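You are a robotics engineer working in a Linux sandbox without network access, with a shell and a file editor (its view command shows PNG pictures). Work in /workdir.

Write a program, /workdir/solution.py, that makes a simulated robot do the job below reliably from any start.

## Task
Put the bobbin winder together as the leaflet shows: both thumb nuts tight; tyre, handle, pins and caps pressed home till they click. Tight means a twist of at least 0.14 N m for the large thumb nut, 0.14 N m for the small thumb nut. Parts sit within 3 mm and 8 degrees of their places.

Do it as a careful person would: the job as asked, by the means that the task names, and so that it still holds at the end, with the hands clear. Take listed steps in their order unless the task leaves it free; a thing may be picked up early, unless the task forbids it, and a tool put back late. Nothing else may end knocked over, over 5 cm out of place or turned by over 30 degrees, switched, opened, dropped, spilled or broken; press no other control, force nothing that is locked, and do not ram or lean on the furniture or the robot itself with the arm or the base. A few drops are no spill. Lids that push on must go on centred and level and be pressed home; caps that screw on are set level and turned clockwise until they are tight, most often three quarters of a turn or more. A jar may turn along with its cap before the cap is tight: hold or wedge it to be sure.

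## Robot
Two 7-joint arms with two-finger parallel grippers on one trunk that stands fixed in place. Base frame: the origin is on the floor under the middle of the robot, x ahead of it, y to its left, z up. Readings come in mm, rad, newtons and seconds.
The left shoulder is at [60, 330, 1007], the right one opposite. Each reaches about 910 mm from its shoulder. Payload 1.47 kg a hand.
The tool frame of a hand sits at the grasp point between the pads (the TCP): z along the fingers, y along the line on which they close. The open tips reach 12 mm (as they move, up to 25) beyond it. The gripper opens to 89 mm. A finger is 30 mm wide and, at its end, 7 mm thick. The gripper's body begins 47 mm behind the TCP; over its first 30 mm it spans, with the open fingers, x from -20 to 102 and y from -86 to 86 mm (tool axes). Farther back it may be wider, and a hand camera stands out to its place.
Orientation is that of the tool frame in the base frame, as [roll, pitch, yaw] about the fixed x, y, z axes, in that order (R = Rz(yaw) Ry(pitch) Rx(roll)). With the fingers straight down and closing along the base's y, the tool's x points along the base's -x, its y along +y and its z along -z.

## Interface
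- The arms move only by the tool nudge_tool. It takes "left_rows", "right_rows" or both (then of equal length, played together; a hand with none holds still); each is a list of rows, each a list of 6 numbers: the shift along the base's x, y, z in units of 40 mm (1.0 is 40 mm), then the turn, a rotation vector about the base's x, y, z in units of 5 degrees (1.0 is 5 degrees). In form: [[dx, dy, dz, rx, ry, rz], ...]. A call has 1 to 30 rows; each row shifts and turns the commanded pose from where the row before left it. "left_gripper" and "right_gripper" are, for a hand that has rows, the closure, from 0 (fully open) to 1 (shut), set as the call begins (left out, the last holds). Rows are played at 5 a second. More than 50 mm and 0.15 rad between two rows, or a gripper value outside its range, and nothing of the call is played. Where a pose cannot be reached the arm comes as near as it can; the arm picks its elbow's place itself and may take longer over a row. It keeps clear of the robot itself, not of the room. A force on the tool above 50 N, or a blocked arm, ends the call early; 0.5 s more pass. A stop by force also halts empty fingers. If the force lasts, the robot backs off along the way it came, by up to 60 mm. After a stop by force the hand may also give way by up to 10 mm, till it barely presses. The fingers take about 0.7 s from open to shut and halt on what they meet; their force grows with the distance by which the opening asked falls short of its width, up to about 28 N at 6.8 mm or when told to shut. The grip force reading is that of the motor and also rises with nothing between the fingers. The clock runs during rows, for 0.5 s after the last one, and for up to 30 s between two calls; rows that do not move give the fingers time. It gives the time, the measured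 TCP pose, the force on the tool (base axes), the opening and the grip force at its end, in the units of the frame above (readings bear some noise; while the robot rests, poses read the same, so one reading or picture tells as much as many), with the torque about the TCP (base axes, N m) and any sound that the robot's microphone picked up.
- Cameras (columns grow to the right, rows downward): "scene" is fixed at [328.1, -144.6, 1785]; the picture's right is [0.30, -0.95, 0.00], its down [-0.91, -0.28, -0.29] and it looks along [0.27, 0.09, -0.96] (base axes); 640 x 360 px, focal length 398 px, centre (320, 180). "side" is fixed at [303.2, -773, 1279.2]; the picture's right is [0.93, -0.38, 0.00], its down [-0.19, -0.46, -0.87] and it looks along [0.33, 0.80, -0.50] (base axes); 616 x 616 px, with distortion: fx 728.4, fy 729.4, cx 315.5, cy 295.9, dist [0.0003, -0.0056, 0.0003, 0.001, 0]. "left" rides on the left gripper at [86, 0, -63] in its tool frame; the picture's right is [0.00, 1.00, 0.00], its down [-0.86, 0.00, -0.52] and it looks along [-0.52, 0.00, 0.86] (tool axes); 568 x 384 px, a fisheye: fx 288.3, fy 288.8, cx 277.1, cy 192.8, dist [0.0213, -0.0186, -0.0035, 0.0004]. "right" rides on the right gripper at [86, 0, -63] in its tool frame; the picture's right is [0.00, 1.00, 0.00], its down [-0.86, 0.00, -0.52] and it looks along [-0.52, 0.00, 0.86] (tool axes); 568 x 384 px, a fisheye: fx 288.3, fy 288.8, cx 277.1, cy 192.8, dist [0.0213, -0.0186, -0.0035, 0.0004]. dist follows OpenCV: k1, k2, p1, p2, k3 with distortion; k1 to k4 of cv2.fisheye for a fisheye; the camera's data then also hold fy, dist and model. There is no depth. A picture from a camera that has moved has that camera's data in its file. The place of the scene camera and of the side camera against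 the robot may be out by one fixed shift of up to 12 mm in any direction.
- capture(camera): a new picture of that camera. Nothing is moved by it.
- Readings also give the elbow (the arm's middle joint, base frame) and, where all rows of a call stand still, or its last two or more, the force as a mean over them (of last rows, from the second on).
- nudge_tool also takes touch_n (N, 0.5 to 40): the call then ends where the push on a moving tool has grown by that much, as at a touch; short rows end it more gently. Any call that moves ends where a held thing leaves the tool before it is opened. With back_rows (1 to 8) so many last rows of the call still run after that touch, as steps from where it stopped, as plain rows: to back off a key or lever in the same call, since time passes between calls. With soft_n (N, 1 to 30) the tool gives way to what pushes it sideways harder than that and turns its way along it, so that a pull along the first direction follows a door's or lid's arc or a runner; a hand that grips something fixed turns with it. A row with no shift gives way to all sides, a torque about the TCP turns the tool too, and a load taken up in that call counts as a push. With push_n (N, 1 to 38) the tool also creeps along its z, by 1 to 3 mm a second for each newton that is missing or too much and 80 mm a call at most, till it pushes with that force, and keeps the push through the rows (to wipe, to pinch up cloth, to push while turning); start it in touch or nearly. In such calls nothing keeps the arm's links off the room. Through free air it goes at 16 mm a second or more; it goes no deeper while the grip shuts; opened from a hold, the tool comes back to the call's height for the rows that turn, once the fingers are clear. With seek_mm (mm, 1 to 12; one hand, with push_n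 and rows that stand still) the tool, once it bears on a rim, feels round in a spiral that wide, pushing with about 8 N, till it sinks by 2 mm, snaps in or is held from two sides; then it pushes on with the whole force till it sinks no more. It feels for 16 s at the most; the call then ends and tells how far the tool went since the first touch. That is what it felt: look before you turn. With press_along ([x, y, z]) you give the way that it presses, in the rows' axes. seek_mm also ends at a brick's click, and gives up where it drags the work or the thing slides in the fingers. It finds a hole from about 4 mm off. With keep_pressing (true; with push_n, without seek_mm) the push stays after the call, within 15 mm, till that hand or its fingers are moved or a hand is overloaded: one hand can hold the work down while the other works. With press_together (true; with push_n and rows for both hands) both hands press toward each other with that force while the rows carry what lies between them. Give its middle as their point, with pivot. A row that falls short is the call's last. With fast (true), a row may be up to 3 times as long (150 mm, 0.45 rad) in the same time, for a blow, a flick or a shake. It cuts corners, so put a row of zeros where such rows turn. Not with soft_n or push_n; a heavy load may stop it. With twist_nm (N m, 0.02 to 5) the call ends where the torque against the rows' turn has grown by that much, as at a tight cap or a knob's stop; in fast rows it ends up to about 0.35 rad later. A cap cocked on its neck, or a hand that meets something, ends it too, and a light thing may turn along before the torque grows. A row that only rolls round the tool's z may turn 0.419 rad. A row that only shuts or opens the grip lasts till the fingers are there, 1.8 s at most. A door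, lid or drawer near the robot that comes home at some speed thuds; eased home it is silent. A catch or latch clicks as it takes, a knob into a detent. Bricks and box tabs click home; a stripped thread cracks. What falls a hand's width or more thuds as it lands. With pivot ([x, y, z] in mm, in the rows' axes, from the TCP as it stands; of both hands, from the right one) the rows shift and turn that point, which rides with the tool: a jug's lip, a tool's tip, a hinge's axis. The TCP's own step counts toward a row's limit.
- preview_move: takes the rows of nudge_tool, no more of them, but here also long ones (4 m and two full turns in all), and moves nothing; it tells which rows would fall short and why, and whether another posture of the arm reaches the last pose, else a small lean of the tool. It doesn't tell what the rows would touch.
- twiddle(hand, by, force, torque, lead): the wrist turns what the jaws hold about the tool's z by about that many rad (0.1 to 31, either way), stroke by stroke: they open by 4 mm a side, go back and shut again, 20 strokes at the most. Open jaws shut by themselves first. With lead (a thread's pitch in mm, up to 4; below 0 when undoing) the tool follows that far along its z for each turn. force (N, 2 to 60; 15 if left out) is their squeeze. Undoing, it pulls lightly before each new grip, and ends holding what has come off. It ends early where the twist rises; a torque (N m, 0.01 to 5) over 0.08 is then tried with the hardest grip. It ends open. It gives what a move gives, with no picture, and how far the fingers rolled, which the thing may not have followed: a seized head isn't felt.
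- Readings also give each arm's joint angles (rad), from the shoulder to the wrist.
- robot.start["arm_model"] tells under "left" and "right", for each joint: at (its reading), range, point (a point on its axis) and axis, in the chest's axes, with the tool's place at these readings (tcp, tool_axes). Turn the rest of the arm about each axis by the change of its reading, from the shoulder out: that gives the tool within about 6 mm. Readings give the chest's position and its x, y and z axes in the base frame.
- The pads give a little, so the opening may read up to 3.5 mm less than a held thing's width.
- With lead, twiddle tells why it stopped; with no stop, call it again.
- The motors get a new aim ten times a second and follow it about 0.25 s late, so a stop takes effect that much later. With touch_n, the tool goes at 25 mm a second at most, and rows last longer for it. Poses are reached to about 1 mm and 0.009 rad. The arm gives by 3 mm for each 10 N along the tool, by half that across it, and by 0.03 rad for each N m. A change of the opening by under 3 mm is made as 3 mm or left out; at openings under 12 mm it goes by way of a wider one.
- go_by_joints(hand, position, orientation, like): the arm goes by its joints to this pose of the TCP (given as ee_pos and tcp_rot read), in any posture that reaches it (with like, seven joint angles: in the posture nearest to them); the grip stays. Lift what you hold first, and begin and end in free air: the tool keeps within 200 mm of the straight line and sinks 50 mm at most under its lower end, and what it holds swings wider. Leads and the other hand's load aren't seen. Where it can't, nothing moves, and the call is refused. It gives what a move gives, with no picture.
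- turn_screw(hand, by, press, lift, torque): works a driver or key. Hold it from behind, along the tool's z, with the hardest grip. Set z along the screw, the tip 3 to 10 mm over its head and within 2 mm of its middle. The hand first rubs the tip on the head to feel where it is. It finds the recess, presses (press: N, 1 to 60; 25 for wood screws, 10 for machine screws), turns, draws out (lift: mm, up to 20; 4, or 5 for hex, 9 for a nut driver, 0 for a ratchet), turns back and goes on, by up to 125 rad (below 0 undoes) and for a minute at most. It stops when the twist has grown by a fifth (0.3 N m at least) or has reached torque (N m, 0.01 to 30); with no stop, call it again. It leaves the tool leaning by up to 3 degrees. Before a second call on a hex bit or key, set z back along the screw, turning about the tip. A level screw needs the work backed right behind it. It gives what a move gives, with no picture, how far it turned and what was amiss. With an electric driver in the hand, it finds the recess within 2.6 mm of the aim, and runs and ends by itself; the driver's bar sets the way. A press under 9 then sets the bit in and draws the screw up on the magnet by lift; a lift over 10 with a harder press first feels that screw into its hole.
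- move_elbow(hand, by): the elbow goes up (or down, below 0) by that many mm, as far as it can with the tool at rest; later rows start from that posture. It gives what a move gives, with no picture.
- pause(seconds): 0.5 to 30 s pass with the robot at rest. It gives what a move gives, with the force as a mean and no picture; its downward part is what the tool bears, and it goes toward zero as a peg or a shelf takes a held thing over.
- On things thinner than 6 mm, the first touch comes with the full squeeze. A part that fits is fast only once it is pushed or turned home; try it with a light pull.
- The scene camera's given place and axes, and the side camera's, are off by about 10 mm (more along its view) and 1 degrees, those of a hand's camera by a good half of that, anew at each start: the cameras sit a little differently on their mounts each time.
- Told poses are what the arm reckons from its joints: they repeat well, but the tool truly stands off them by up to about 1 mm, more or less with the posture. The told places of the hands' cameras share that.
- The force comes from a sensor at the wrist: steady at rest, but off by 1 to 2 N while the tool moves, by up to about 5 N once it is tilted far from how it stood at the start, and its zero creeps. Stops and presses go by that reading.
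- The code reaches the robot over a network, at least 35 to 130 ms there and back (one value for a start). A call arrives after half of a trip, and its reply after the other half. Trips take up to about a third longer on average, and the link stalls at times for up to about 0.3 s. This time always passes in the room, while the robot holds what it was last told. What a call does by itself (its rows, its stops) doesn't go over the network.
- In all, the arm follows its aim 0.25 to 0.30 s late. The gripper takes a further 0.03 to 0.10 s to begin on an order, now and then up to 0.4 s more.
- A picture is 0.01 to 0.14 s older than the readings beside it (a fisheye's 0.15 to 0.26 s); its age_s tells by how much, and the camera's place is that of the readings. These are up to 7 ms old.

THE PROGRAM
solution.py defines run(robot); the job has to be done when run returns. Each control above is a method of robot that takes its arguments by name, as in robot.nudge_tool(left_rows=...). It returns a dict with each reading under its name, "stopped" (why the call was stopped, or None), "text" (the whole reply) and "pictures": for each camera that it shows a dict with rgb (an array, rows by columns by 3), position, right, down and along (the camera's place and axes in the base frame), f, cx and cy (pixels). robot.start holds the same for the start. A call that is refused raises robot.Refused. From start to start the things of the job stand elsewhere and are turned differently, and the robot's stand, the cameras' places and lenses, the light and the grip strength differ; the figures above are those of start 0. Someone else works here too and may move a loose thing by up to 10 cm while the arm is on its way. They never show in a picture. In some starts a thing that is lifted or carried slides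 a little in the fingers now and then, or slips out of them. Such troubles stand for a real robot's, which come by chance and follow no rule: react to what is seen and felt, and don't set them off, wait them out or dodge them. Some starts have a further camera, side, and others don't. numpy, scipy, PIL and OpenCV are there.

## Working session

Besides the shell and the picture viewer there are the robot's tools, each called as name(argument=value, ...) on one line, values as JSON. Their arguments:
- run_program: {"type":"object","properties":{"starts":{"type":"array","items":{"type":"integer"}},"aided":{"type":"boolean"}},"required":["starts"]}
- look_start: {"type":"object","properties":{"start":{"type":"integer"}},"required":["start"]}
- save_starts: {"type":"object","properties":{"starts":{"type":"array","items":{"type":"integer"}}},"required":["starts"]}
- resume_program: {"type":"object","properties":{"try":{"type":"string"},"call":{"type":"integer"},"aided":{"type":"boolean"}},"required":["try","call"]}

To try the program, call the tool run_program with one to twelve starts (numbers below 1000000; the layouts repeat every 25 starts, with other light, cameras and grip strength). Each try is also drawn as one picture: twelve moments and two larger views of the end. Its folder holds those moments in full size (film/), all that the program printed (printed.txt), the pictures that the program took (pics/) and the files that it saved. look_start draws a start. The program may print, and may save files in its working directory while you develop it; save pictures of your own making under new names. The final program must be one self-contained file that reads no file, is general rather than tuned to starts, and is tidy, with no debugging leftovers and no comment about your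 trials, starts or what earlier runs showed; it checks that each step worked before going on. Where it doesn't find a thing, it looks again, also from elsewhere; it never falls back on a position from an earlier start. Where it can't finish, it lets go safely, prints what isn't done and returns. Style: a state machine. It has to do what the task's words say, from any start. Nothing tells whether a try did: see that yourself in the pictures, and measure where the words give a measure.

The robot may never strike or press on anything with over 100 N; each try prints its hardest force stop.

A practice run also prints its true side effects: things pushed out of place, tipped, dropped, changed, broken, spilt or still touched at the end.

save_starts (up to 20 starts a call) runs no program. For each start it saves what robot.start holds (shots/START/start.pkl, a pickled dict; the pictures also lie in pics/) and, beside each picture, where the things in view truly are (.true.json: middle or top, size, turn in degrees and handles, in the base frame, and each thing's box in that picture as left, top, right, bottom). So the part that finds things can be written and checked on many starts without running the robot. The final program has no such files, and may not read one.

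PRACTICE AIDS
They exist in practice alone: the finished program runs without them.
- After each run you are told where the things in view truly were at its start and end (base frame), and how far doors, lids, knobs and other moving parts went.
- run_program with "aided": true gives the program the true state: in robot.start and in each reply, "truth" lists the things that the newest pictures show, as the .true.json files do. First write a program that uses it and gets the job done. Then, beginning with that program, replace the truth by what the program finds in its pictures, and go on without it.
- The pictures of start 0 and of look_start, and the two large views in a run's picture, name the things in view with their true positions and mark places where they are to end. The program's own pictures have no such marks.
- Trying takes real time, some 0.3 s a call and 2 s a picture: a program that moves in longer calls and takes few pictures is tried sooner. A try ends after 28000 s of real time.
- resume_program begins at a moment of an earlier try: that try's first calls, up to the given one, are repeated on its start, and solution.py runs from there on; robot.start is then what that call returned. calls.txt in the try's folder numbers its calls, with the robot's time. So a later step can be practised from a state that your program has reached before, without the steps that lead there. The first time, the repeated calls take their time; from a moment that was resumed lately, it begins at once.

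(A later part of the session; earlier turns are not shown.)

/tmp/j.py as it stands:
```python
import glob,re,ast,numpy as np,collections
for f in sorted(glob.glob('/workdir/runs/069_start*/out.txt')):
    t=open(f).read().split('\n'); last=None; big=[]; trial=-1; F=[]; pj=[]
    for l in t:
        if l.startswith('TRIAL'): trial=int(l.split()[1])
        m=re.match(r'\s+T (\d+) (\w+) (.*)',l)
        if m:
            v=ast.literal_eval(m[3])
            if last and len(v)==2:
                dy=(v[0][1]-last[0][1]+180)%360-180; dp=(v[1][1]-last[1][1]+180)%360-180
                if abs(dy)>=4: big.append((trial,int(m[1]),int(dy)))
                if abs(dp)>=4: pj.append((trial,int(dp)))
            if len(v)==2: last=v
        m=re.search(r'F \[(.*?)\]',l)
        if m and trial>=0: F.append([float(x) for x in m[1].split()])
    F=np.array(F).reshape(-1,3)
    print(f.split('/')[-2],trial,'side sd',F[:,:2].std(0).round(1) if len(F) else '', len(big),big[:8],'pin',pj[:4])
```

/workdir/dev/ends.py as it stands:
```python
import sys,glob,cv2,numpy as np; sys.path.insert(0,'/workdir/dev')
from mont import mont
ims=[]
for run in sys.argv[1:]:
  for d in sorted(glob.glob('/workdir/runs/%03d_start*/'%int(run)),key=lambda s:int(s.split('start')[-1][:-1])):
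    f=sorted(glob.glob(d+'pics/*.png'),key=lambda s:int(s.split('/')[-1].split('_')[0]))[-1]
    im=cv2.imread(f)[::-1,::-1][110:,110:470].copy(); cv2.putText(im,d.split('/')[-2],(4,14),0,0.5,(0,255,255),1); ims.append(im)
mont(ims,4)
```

run_program(starts=[138,90,28,64], aided=true)

```text
start 138: the program ran to its end; ended at 900 s after 674 calls; force stops 0; side effects: winder spool is still touched; picture: runs/069_start138/film.png
truly, at the start (base frame, mm): brass spacer middle [627.0, 17.0, 745.0], turned -110.0 degrees; brass spacer middle [516.0, -281.0, 745.0], turned -26.0 degrees; bobbin spindle middle [845.0, -24.0, 761.0], turned 13.0 degrees; brass bobbin middle [578.0, -401.0, 746.0], turned -142.0 degrees; drive wheel middle [686.0, -434.0, 753.0], turned 145.0 degrees; tension disc middle [602.0, 230.0, 758.0], turned -90.0 degrees; tension disc middle [602.0, 290.0, 758.0], turned -90.0 degrees; tension spring middle [637.0, 119.0, 746.0], turned 46.0 degrees; felt pad middle [677.0, 245.0, 758.0], turned -90.0 degrees; cotton spool middle [772.0, 315.0, 769.0], turned -90.0 degrees; rubber tyre middle [560.0, -197.0, 750.0], turned 70.0 degrees; bobbin cap middle [672.0, -210.0, 755.0], turned -90.0 degrees; large thumb nut middle [525.0, 34.0, 747.0], turned 109.0 degrees; crank handle middle [716.0, -178.0, 757.0], turned 28.0 degrees; small thumb nut middle [577.0, 119.0, 746.0], turned -32.0 degrees; spool pin middle [714.0, 484.0, 748.0], turned 35.0 degrees
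truly, at the end (base frame, mm): brass spacer middle [627.0, 17.0, 745.0], turned -110.0 degrees; brass spacer middle [516.0, -281.0, 745.0], turned -26.0 degrees; bobbin spindle middle [845.0, -24.0, 761.0], turned 13.0 degrees; brass bobbin middle [578.0, -401.0, 746.0], turned -142.0 degrees; drive wheel middle [686.0, -434.0, 753.0], turned 145.0 degrees; tension disc middle [602.0, 230.0, 758.0], turned -90.0 degrees; tension disc middle [602.0, 290.0, 758.0], turned -90.0 degrees; tension spring middle [637.0, 119.0, 746.0], turned 46.0 degrees; felt pad middle [767.0, 132.0, 788.0], turned -162.0 degrees; cotton spool middle [767.0, 132.0, 811.0], turned -123.0 degrees; rubber tyre middle [560.0, -197.0, 750.0], turned 70.0 degrees; bobbin cap middle [672.0, -210.0, 755.0], turned -90.0 degrees; large thumb nut middle [525.0, 34.0, 747.0], turned 109.0 degrees; crank handle middle [716.0, -178.0, 757.0], turned 28.0 degrees; small thumb nut middle [577.0, 119.0, 746.0], turned -32.0 degrees; spool pin middle [767.0, 132.0, 803.0], turned 76.0 degrees

start 90: the program ran to its end; ended at 1037 s after 739 calls; force stops 0; side effects: winder spool is still touched; picture: runs/069_start90/film.png
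truly, at the start (base frame, mm): brass spacer middle [530.0, 205.0, 745.0], turned 25.0 degrees; brass spacer middle [747.0, -253.0, 753.0], turned -6.0 degrees; bobbin spindle middle [572.0, 178.0, 761.0], turned 177.0 degrees; brass bobbin middle [643.0, -106.0, 754.0], turned -171.0 degrees; drive wheel middle [584.0, 12.0, 753.0], turned 85.0 degrees; tension disc middle [602.0, 280.0, 758.0], turned -90.0 degrees; tension disc middle [602.0, 340.0, 758.0], turned -90.0 degrees; tension spring middle [713.0, 249.0, 754.0], turned -43.0 degrees; felt pad middle [677.0, 295.0, 758.0], turned -90.0 degrees; cotton spool middle [772.0, 365.0, 769.0], turned -90.0 degrees; rubber tyre middle [791.0, -76.0, 752.0], turned -47.0 degrees; bobbin cap middle [669.0, -158.0, 755.0], turned -86.0 degrees; large thumb nut middle [807.0, -358.0, 747.0], turned 102.0 degrees; crank handle middle [614.0, 87.0, 748.0], turned 82.0 degrees; small thumb nut middle [714.0, 512.0, 746.0], turned -127.0 degrees; spool pin middle [787.0, 306.0, 756.0], turned 165.0 degrees
truly, at the end (base frame, mm): brass spacer middle [530.0, 205.0, 745.0], turned 25.0 degrees; brass spacer middle [747.0, -253.0, 753.0], turned -6.0 degrees; bobbin spindle middle [572.0, 178.0, 761.0], turned 177.0 degrees; brass bobbin middle [643.0, -106.0, 754.0], turned -171.0 degrees; drive wheel middle [584.0, 12.0, 753.0], turned 85.0 degrees; tension disc middle [601.0, 280.0, 758.0], turned -90.0 degrees; tension disc middle [602.0, 340.0, 758.0], turned -90.0 degrees; tension spring middle [712.0, 249.0, 754.0], turned -43.0 degrees; felt pad middle [767.0, 183.0, 780.0], turned -124.0 degrees; cotton spool middle [767.0, 184.0, 809.0], turned -124.0 degrees; rubber tyre middle [791.0, -76.0, 752.0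], turned -47.0 degrees; bobbin cap middle [669.0, -158.0, 755.0], turned -86.0 degrees; large thumb nut middle [807.0, -358.0, 747.0], turned 102.0 degrees; crank handle middle [614.0, 87.0, 748.0], turned 82.0 degrees; small thumb nut middle [714.0, 512.0, 746.0], turned -127.0 degrees; spool pin middle [766.0, 183.0, 796.0], turned 60.0 degrees

start 28: the program ran to its end; ended at 904 s after 688 calls; force stops 0; side effects: winder spool is still touched; picture: runs/069_start28/film.png
truly, at the start (base frame, mm): brass spacer middle [613.0, -12.0, 745.0], turned 63.0 degrees; brass spacer middle [830.0, 112.0, 745.0], turned 41.0 degrees; bobbin spindle middle [623.0, 107.0, 761.0], turned -121.0 degrees; brass bobbin middle [594.0, -350.0, 746.0], turned 106.0 degrees; drive wheel middle [720.0, -304.0, 761.0], turned -160.0 degrees; tension disc middle [598.0, 289.0, 758.0], turned -88.0 degrees; tension disc middle [596.0, 349.0, 758.0], turned -88.0 degrees; tension spring middle [747.0, 321.0, 754.0], turned 114.0 degrees; felt pad middle [672.0, 306.0, 758.0], turned -88.0 degrees; cotton spool middle [765.0, 379.0, 769.0], turned -88.0 degrees; rubber tyre middle [522.0, -289.0, 744.0], turned -13.0 degrees; bobbin cap middle [672.0, -160.0, 755.0], turned -90.0 degrees; large thumb nut middle [679.0, -394.0, 747.0], turned -112.0 degrees; crank handle middle [609.0, 60.0, 748.0], turned -99.0 degrees; small thumb nut middle [634.0, 543.0, 746.0], turned -7.0 degrees; spool pin middle [781.0, 250.0, 751.0], turned -29.0 degrees
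truly, at the end (base frame, mm): brass spacer middle [613.0, -12.0, 745.0], turned 63.0 degrees; brass spacer middle [830.0, 112.0, 745.0], turned 41.0 degrees; bobbin spindle middle [623.0, 107.0, 761.0], turned -121.0 degrees; brass bobbin middle [594.0, -350.0, 746.0], turned 106.0 degrees; drive wheel middle [720.0, -304.0, 761.0], turned -160.0 degrees; tension disc middle [598.0, 289.0, 758.0], turned -88.0 degrees; tension disc middle [596.0, 349.0, 758.0], turned -88.0 degrees; tension spring middle [747.0, 321.0, 754.0], turned 114.0 degrees; felt pad middle [767.0, 182.0, 780.0], turned -113.0 degrees; cotton spool middle [767.0, 182.0, 808.0], turned -123.0 degrees; rubber tyre middle [522.0, -289.0, 744.0], turned -13.0 degrees; bobbin cap middle [672.0, -160.0, 755.0], turned -90.0 degrees; large thumb nut middle [679.0, -394.0, 747.0], turned -112.0 degrees; crank handle middle [609.0, 60.0, 748.0], turned -99.0 degrees; small thumb nut middle [634.0, 543.0, 746.0], turned -7.0 degrees; spool pin middle [767.0, 182.0, 796.0], turned 109.0 degrees

start 64: the program ran to its end; ended at 1002 s after 729 calls; force stops 0; side effects: winder spool is still touched; picture: runs/069_start64/film.png
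truly, at the start (base frame, mm): brass spacer middle [908.0, -211.0, 745.0], turned -179.0 degrees; brass spacer middle [544.0, -145.0, 745.0], turned 66.0 degrees; bobbin spindle middle [632.0, 27.0, 761.0], turned 63.0 degrees; brass bobbin middle [734.0, -73.0, 754.0], turned 125.0 degrees; drive wheel middle [668.0, -333.0, 758.0], turned -152.0 degrees; tension disc middle [602.0, 280.0, 758.0], turned -90.0 degrees; tension disc middle [602.0, 340.0, 758.0], turned -90.0 degrees; tension spring middle [584.0, 169.0, 746.0], turned -78.0 degrees; felt pad middle [677.0, 295.0, 758.0], turned -90.0 degrees; cotton spool middle [772.0, 365.0, 769.0], turned -90.0 degrees; rubber tyre middle [800.0, -72.0, 752.0], turned 134.0 degrees; bobbin cap middle [672.0, -160.0, 755.0], turned -90.0 degrees; large thumb nut middle [535.0, -216.0, 747.0], turned 129.0 degrees; crank handle middle [613.0, -200.0, 757.0], turned 103.0 degrees; small thumb nut middle [633.0, 194.0, 746.0], turned 7.0 degrees; spool pin middle [778.0, 250.0, 751.0], turned -36.0 degrees
truly, at the end (base frame, mm): brass spacer middle [908.0, -211.0, 745.0], turned -179.0 degrees; brass spacer middle [544.0, -145.0, 745.0], turned 66.0 degrees; bobbin spindle middle [632.0, 27.0, 761.0], turned 63.0 degrees; brass bobbin middle [734.0, -73.0, 754.0], turned 125.0 degrees; drive wheel middle [668.0, -333.0, 758.0], turned -152.0 degrees; tension disc middle [602.0, 280.0, 758.0], turned -90.0 degrees; tension disc middle [602.0, 340.0, 758.0], turned -90.0 degrees; tension spring middle [584.0, 169.0, 746.0], turned -78.0 degrees; felt pad middle [766.0, 182.0, 780.0], turned -82.0 degrees; cotton spool middle [766.0, 183.0, 810.0], turned -88.0 degrees; rubber tyre middle [800.0, -72.0, 752.0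], turned 134.0 degrees; bobbin cap middle [672.0, -160.0, 755.0], turned -90.0 degrees; large thumb nut middle [535.0, -216.0, 747.0], turned 129.0 degrees; crank handle middle [613.0, -200.0, 757.0], turned 103.0 degrees; small thumb nut middle [633.0, 194.0, 746.0], turned 7.0 degrees; spool pin middle [766.0, 182.0, 796.0], turned -179.0 degrees
```

```bash
cd /workdir; sed -i 's/062_start/069_start/' /tmp/j.py; python /tmp/j.py; grep -E "EVENT|Setback|Error" runs/069_*/out.txt | cut -c1-150; for f in runs/069_*/out.txt; do grep "  load" $f | awk '{printf "%.0f ", $2}'; echo; done
```

```text
069_start138 30 side sd [1.5 1. ] 6 [(0, 361, -53), (10, 516, 11), (14, 547, -7), (14, 548, -10), (22, 608, -4), (30, 674, -6)] pin [(10, 12), (14, -8), (14, -12)]
069_start28 30 side sd [2.4 1. ] 2 [(25, 643, -4), (28, 667, 5)] pin []
069_start64 30 side sd [1.  1.9] 2 [(0, 415, 20), (19, 637, -4)] pin []
069_start90 30 side sd [2.4 1. ] 0 [] pin []
runs/069_start138/out.txt:NO EVENT
runs/069_start28/out.txt:NO EVENT
runs/069_start64/out.txt:NO EVENT
runs/069_start90/out.txt:NO EVENT
2 3 2 3 4 5 4 4 3 3 3 3 3 2 3 4 5 4 3 3 1 3 4 3 3 3 4 6 7 6 5 5 3 4 6 7 8 6 4 6 9 8 7 5 3 5 8 9 3 2 1 3 4 2 5 1 0 1 3 2 4 1 0 1 2 0 1 1 0 2 1 0 5 1 1 2 3 2 
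3 4 3 3 3 4 5 3 3 2 3 4 5 4 3 3 5 6 6 4 3 3 4 4 3 3 4 5 7 5 4 3 3 5 8 9 9 7 5 7 10 9 8 5 3 6 9 8 6 4 1 5 0 5 5 3 1 3 4 0 4 0 5 1 3 3 5 1 2 1 0 4 2 4 1 4 5 1 
3 2 3 3 4 5 4 3 3 3 4 3 3 3 2 3 5 5 6 3 3 3 4 5 4 3 3 5 5 6 6 3 2 4 5 6 6 3 3 6 9 8 8 5 4 4 7 7 2 3 0 0 3 2 1 4 1 3 3 4 1 2 3 1 4 4 4 2 2 2 5 4 3 1 2 5 3 3 
3 3 3 3 4 6 7 4 3 2 4 5 7 7 5 3 4 4 4 5 3 2 3 5 8 7 5 4 6 5 5 4 5 3 5 7 10 10 6 5 7 9 9 7 5 5 9 10 1 4 5 1 1 1 6 2 2 1 5 5 1 4 6 2 1 3 1 5 5 1 2 6 2 2 6 4 2 2 
```

```bash
cd /workdir && grep -A22 "FIT.*cotton spool" runs/069_start138/out.txt | tail -19 | cut -c1-130; echo; grep -A18 "FIT.*cotton spool" runs/069_start64/out.txt | tail -15 | cut -c1-130;  grep -B6 -A3 " T 415" runs/069_start64/out.txt | cut -c1-130; echo; for s in 138 64 90 28; do grep -A12 "FIT.*felt pad" runs/069_start$s/out.txt | grep -E "foot| T " | cut -c1-130; echo; done
```

```text
    #341 foot [31.5 91.2 74.9] F [ 0.2  0.5 -0.3] w 27.6 {'touch_n': 4} 
      T 342 nudge_tool [([767.0, 132.0, 780.0], -97.0, 0), ([767.0, 132.0, 796.0], 90.0, 0)]
      T 343 nudge_tool [([767.0, 132.0, 780.0], -97.0, 0), ([767.0, 133.0, 796.0], 90.0, 0)]
    #343 foot [30.1 92.3 31.3] F [ 0.3  0.5 -0.3] w 27.6 {'touch_n': 6} 
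      T 344 nudge_tool [([768.0, 132.0, 780.0], -97.0, 0), ([767.0, 132.0, 796.0], 90.0, 0)]
    #344 foot [30.4 91.4 32.4] F [ 0.1  0.7 -0.1] w 27.6 {'touch_n': 4} 
TRIAL 0 side 1.5 0
      T 345 nudge_tool [([767.0, 132.0, 780.0], -97.0, 1), ([767.0, 132.0, 796.0], 90.0, 1)]
  load 2.33452350598575
TRIAL 0 side 1.5 30
      T 347 nudge_tool [([767.0, 132.0, 780.0], -97.0, 1), ([767.0, 133.0, 796.0], 90.0, 1)]
  load 2.6570660511172846
TRIAL 0 side 1.5 60
      T 349 nudge_tool [([767.0, 133.0, 780.0], -97.0, 1), ([767.0, 133.0, 796.0], 90.0, 1)]
  load 2.473863375370596
TRIAL 0 side 1.5 90
  load 3.2140317359976396
TRIAL 0 side 1.5 120
      T 353 nudge_tool [([767.0, 132.0, 780.0], -97.0, 1), ([767.0, 133.0, 796.0], 90.0, 1)]

    #391 foot [30.3 92.6 74.2] F [-0.3 -0.3  0.5] w 27.6 {'touch_n': 4} 
    #393 foot [30.1 92.5 32. ] F [-0.3 -0.1  0.8] w 27.6 {'touch_n': 6} 
    #394 foot [30.4 92.3 32. ] F [-0.2 -0.3  0.3] w 27.6 {'touch_n': 4} 
TRIAL 0 side 1.5 0
  load 3.026549190084311
TRIAL 0 side 1.5 30
  load 2.1931712199461306
TRIAL 0 side 1.5 60
  load 3.448187929913334
TRIAL 0 side 1.5 90
  load 3.22490309931942
TRIAL 0 side 1.5 120
      T 403 nudge_tool [([767.0, 182.0, 780.0], -105.0, 0), ([767.0, 183.0, 795.0], 179.0, 0)]
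  load 3.6013886210738213
TRIAL 0 side 1.5 150
  load 2.5495097567963927
TRIAL 0 side 1.5 240
  load 2.80713376952364
TRIAL 0 side 1.5 270
  load 3.324154027718932
TRIAL 0 side 1.5 300
      T 415 nudge_tool [([767.0, 182.0, 780.0], -85.0, 1), ([767.0, 182.0, 796.0], 179.0, 1)]
  load 3.5355339059327378
TRIAL 0 side 1.5 330
      T 418 pause [([767.0, 182.0, 780.0], -85.0, 1), ([767.0, 182.0, 795.0], 179.0, 1)]

    #297 foot [30.9 88.  74.9] F [-0.1  0.5 -0.1] w 33.6 {'touch_n': 4} 
    #299 foot [30.2 91.7 28.3] F [0.  0.4 0.1] w 33.6 {'touch_n': 6} 
    #300 foot [30.5 91.5 21.4] F [-1.2  0.9  3.3] w 33.6 {'touch_n': 4} 
      T 301 nudge_tool [([767.0, 132.0, 780.0], -97.0, 1), ([767.0, 132.0, 796.0], 90.0, 1)]

    #347 foot [29.8 92.1 74.3] F [-0.5 -0.4  0.4] w 34.1 {'touch_n': 4} 
    #349 foot [30.1 92.1 27.2] F [-0.2 -0.3  0.4] w 34.1 {'touch_n': 6} 
    #350 foot [30.1 91.7 21.2] F [-0.8  0.2  2.5] w 34.1 {'touch_n': 4} 
      T 351 nudge_tool [([767.0, 182.0, 780.0], -105.0, 1), ([767.0, 182.0, 795.0], 179.0, 1)]

    #351 foot [29.2 90.6 73.8] F [ 1.1  2.3 -1.3] w 33.8 {'touch_n': 4} 
    #353 foot [30.2 92.2 27.6] F [ 0.3  0.2 -0.3] w 33.8 {'touch_n': 6} 
    #354 foot [29.4 91.8 21.7] F [0.5 1.2 2.9] w 33.8 {'touch_n': 4} 
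      T 355 nudge_tool [([766.0, 182.0, 780.0], -104.0, 0), ([767.0, 182.0, 795.0], 61.0, 0)]

    #303 foot [31.2 92.9 76.2] F [0.4 0.8 1.4] w 33.1 {'touch_n': 4} 
    #306 foot [32.5 92.8 74.6] F [-0.2  0.5 -0.1] w 33.1 {'touch_n': 4} 
    #308 foot [29.9 91.8 27.5] F [0.4 0.6 0.4] w 33.1 {'touch_n': 6} 
    #309 foot [31.  91.7 21.8] F [-1.4  1.2  3.6] w 33.1 {'touch_n': 4} 
      T 310 nudge_tool [([768.0, 182.0, 780.0], -95.0, 0), ([767.0, 182.0, 795.0], 112.0, 0)]
```

```bash
cd /workdir && t(){ grep -E "^($2) " runs/$1/calls.txt | awk '{printf "%s@%s ",$1,$2}'; echo; }; t 069_start138 "300|301|341|343|359|360|361"; t 069_start64 "350|351|391|393|414|415"; t 066_start138 "1380|1381|1382|1383|1422|1424"; for s in 90 96; do grep -A10 "FIT.*felt pad" runs/057_start$s/out.txt | grep -E "foot|VERIFY|held" | cut -c1-140; grep -E "^   (tip|felt)" runs/057_start$s/out.txt; done; grep -B2 -A4 " T 361" runs/069_start138/out.txt | cut -c1-120; for s in 124 126 123 127; do grep -A10 "FIT.*felt pad" runs/065_start$s/out.txt | grep -E "foot" | tail -1| cut -c1-140; grep -A1 "PICK.*felt pad" runs/065_start$s/out.txt | tail -1; done; cat > /tmp/k.py <<'E'
import sys,glob
for d in ['066_start133']:
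    L=[l.split() for l in open('/workdir/runs/'+d+'/calls.txt') if l[0].isdigit()]
    print([(a[0],round(float(a[1])-float(b[1]),1)) for b,a in zip(L,L[1:]) if a[3]!='pause' and a[3]!='capture' and float(a[1])-float(b[1])<0.75])
E
python /tmp/k.py
```

```text
300@401.2 301@402.2 341@449.0 343@452.9 359@468.1 360@469.1 361@469.9 
350@466.1 351@467.1 391@517.6 393@521.1 414@542.1 415@542.9 
1380@1918.6 1381@1921.0 1382@1922.0 1383@1923.4 1422@1969.8 1424@1973.7 
   held [ 0.32 -0.19 -0.45] 1.1 m 0.44 slid [-1.16  0.33 -2.52] 0.2 m 0.52
    #1322 foot [28.8 92.4 74.2] F [-1.9  0.9  1. ] w 33.8 {'touch_n': 4} 
    #1324 foot [30.4 92.5 27.4] F [-1.9  1.7  0.9] w 33.8 {'touch_n': 6} 
    #1325 foot [30.6 92.3 21.8] F [-3.1  0.   3.7] w 33.8 {'touch_n': 4} 
VERIFY #1327 felt pad t=1955 cpu=95
   tip [-1.    0.9   0.08] 0.39
   tip [0.37 0.79 0.31] 0.47
   tip [-0.11  1.04 -0.03] 0.30
   felt [(1.8, 0.15, -12, 0.14), (11.7, 0.4, 8, 0.73)]
   held [-0.13  0.1  -0.41] 1.3 m 0.51 slid [-1.58  0.41 -2.35] 0.3 m 0.56
    #1399 foot [28.5 92.  76. ] F [0.9 1.6 1.7] w 33.6 {'touch_n': 4} 
    #1401 foot [29.1 91.3 28.4] F [0.7 0.4 0.2] w 33.6 {'touch_n': 6} 
    #1402 foot [29.7 91.5 21.8] F [-0.4  0.6  2.9] w 33.6 {'touch_n': 4} 
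VERIFY #1404 felt pad t=1931 cpu=113
   tip [-1.96 -1.12 -0.11] 0.39
   tip [ 1.76 -0.08 -0.08] 0.44
   tip [ 0.51  0.02 -0.01] 0.29
   felt [(1.0, 0.1, -17, 0.32), (9.5, 0.55, 19, 0.66)]
  load 4.080441152620633
TRIAL 0 side 1.5 240
      T 361 nudge_tool [([766.0, 132.0, 780.0], -150.0, 2), ([766.0, 132.0, 795.0], 90.0, 2)]
  load 2.751363298439521
TRIAL 0 side 1.5 270
  load 2.529822128134704
TRIAL 0 side 1.5 300
    #1345 foot [30.3 91.7 21.8] F [-0.4  0.  -0.1] w 32.4 {'touch_n': 4} stopped in row 9 (left hand): TOUCH
  carry 0.3 grip 0.2 [l l5 to178 y0 low o42 c0.0] [l l5 to-54 y0 low o42 c0.0]
    #1429 foot [30.6 91.4 22.7] F [ 0.3 -0.1  0.6] w 33.3 {'touch_n': 4} stopped in row 8 (left hand): TOUCH
  carry 5.6 grip 4.8 [l l15 to2 y0 top o42 c0.6] [l l15 to-3 y0 top o42 c0.3]
    #1341 foot [29.8 91.8 20.7] F [0.2 0.  1.2] w 33.6 {'touch_n': 4} stopped in row 10 (left hand): TOUCH
  carry 0.6 grip 0.3 [l l5 to11 y0 top o42 c0.0] [l l5 to-3 y0 top o42 c0.3]
    #1366 foot [29.9 91.8 21.3] F [-0.4  0.7  2. ] w 33.7 {'touch_n': 4} 
  carry 0.9 grip 0.5 [l l15 to4 y0 top o42 c0.2] [l l15 to-3 y0 top o42 c0.2]
[('996', 0.7)]
```

```bash
cd /workdir && cp dev/final_b.py solution.py && python dev/build.py /tmp/check_build.py && cmp /tmp/check_build.py solution.py && echo same && python dev/ends.py 66 && ls src dev && wc -l src/*
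```

```text
unused: ['_', '__init__', '__matmul__', 'inspect', 'leave', 'pick', 'recover', 'screw', 'set_down', 'survey', 'turn_wheel', 'verify']
undefined: []
2833 lines; long: 0
same
dev:
__pycache__
aid.py
ba0.py
ba1.py
base0.py
build.py
built.py
built_045.py
cam0.py
clicks.py
collect.py
crops.py
dabs.py
data.py
dims.py
dims2.py
draw.py
e1.py
ed.py
ends.py
ex.py
feat.py
feltscan.py
final_a.py
final_b.py
greens.py
harness.py
kin0.py
lab.py
lastp.py
log.py
mont.py
ortho.py
p1.py
p2.py
p3.py
pl.py
press_exp.py
probe2.py
probe_felt.py
prof.py
rep.sh
room0.pkl
room1.pkl
room10.pkl
room11.pkl
room2.pkl
room3.pkl
room4.pkl
room5.pkl
room6.pkl
room7.pkl
room8.pkl
room9.pkl
sb.py
short.sh
sides.py
src_045
src_064
sum.sh
t1.py
t10.py
t11.py
t12.py
t13.py
t14.py
t15.py
t2.py
t20.py
t21.py
t22.py
t3.py
t30.py
t31.py
t32.py
t33.py
t34.py
t35.py
t36.py
t37.py
t38.py
t39.py
t4.py
t40.py
t41.py
t42.py
t43.py
t44.py
t45.py
t5.py
t6.py
t7.py
t8.py
t9.py
vs.py
whole.py

src:
__pycache__
head.txt
s10_geom.py
s20_shape.py
s25_parts.py
s30_view.py
s35_base.py
s40_kin.py
s45_room.py
s50_find.py
s60_arm.py
s70_plan.py
s80_job.py
      0 src/__pycache__
      6 src/head.txt
    120 src/s10_geom.py
    141 src/s20_shape.py
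    136 src/s25_parts.py
    267 src/s30_view.py
    172 src/s35_base.py
    105 src/s40_kin.py
    181 src/s45_room.py
    363 src/s50_find.py
    295 src/s60_arm.py
    410 src/s70_plan.py
    650 src/s80_job.py
   2846 totalwc: src/__pycache__: Is a directory
```

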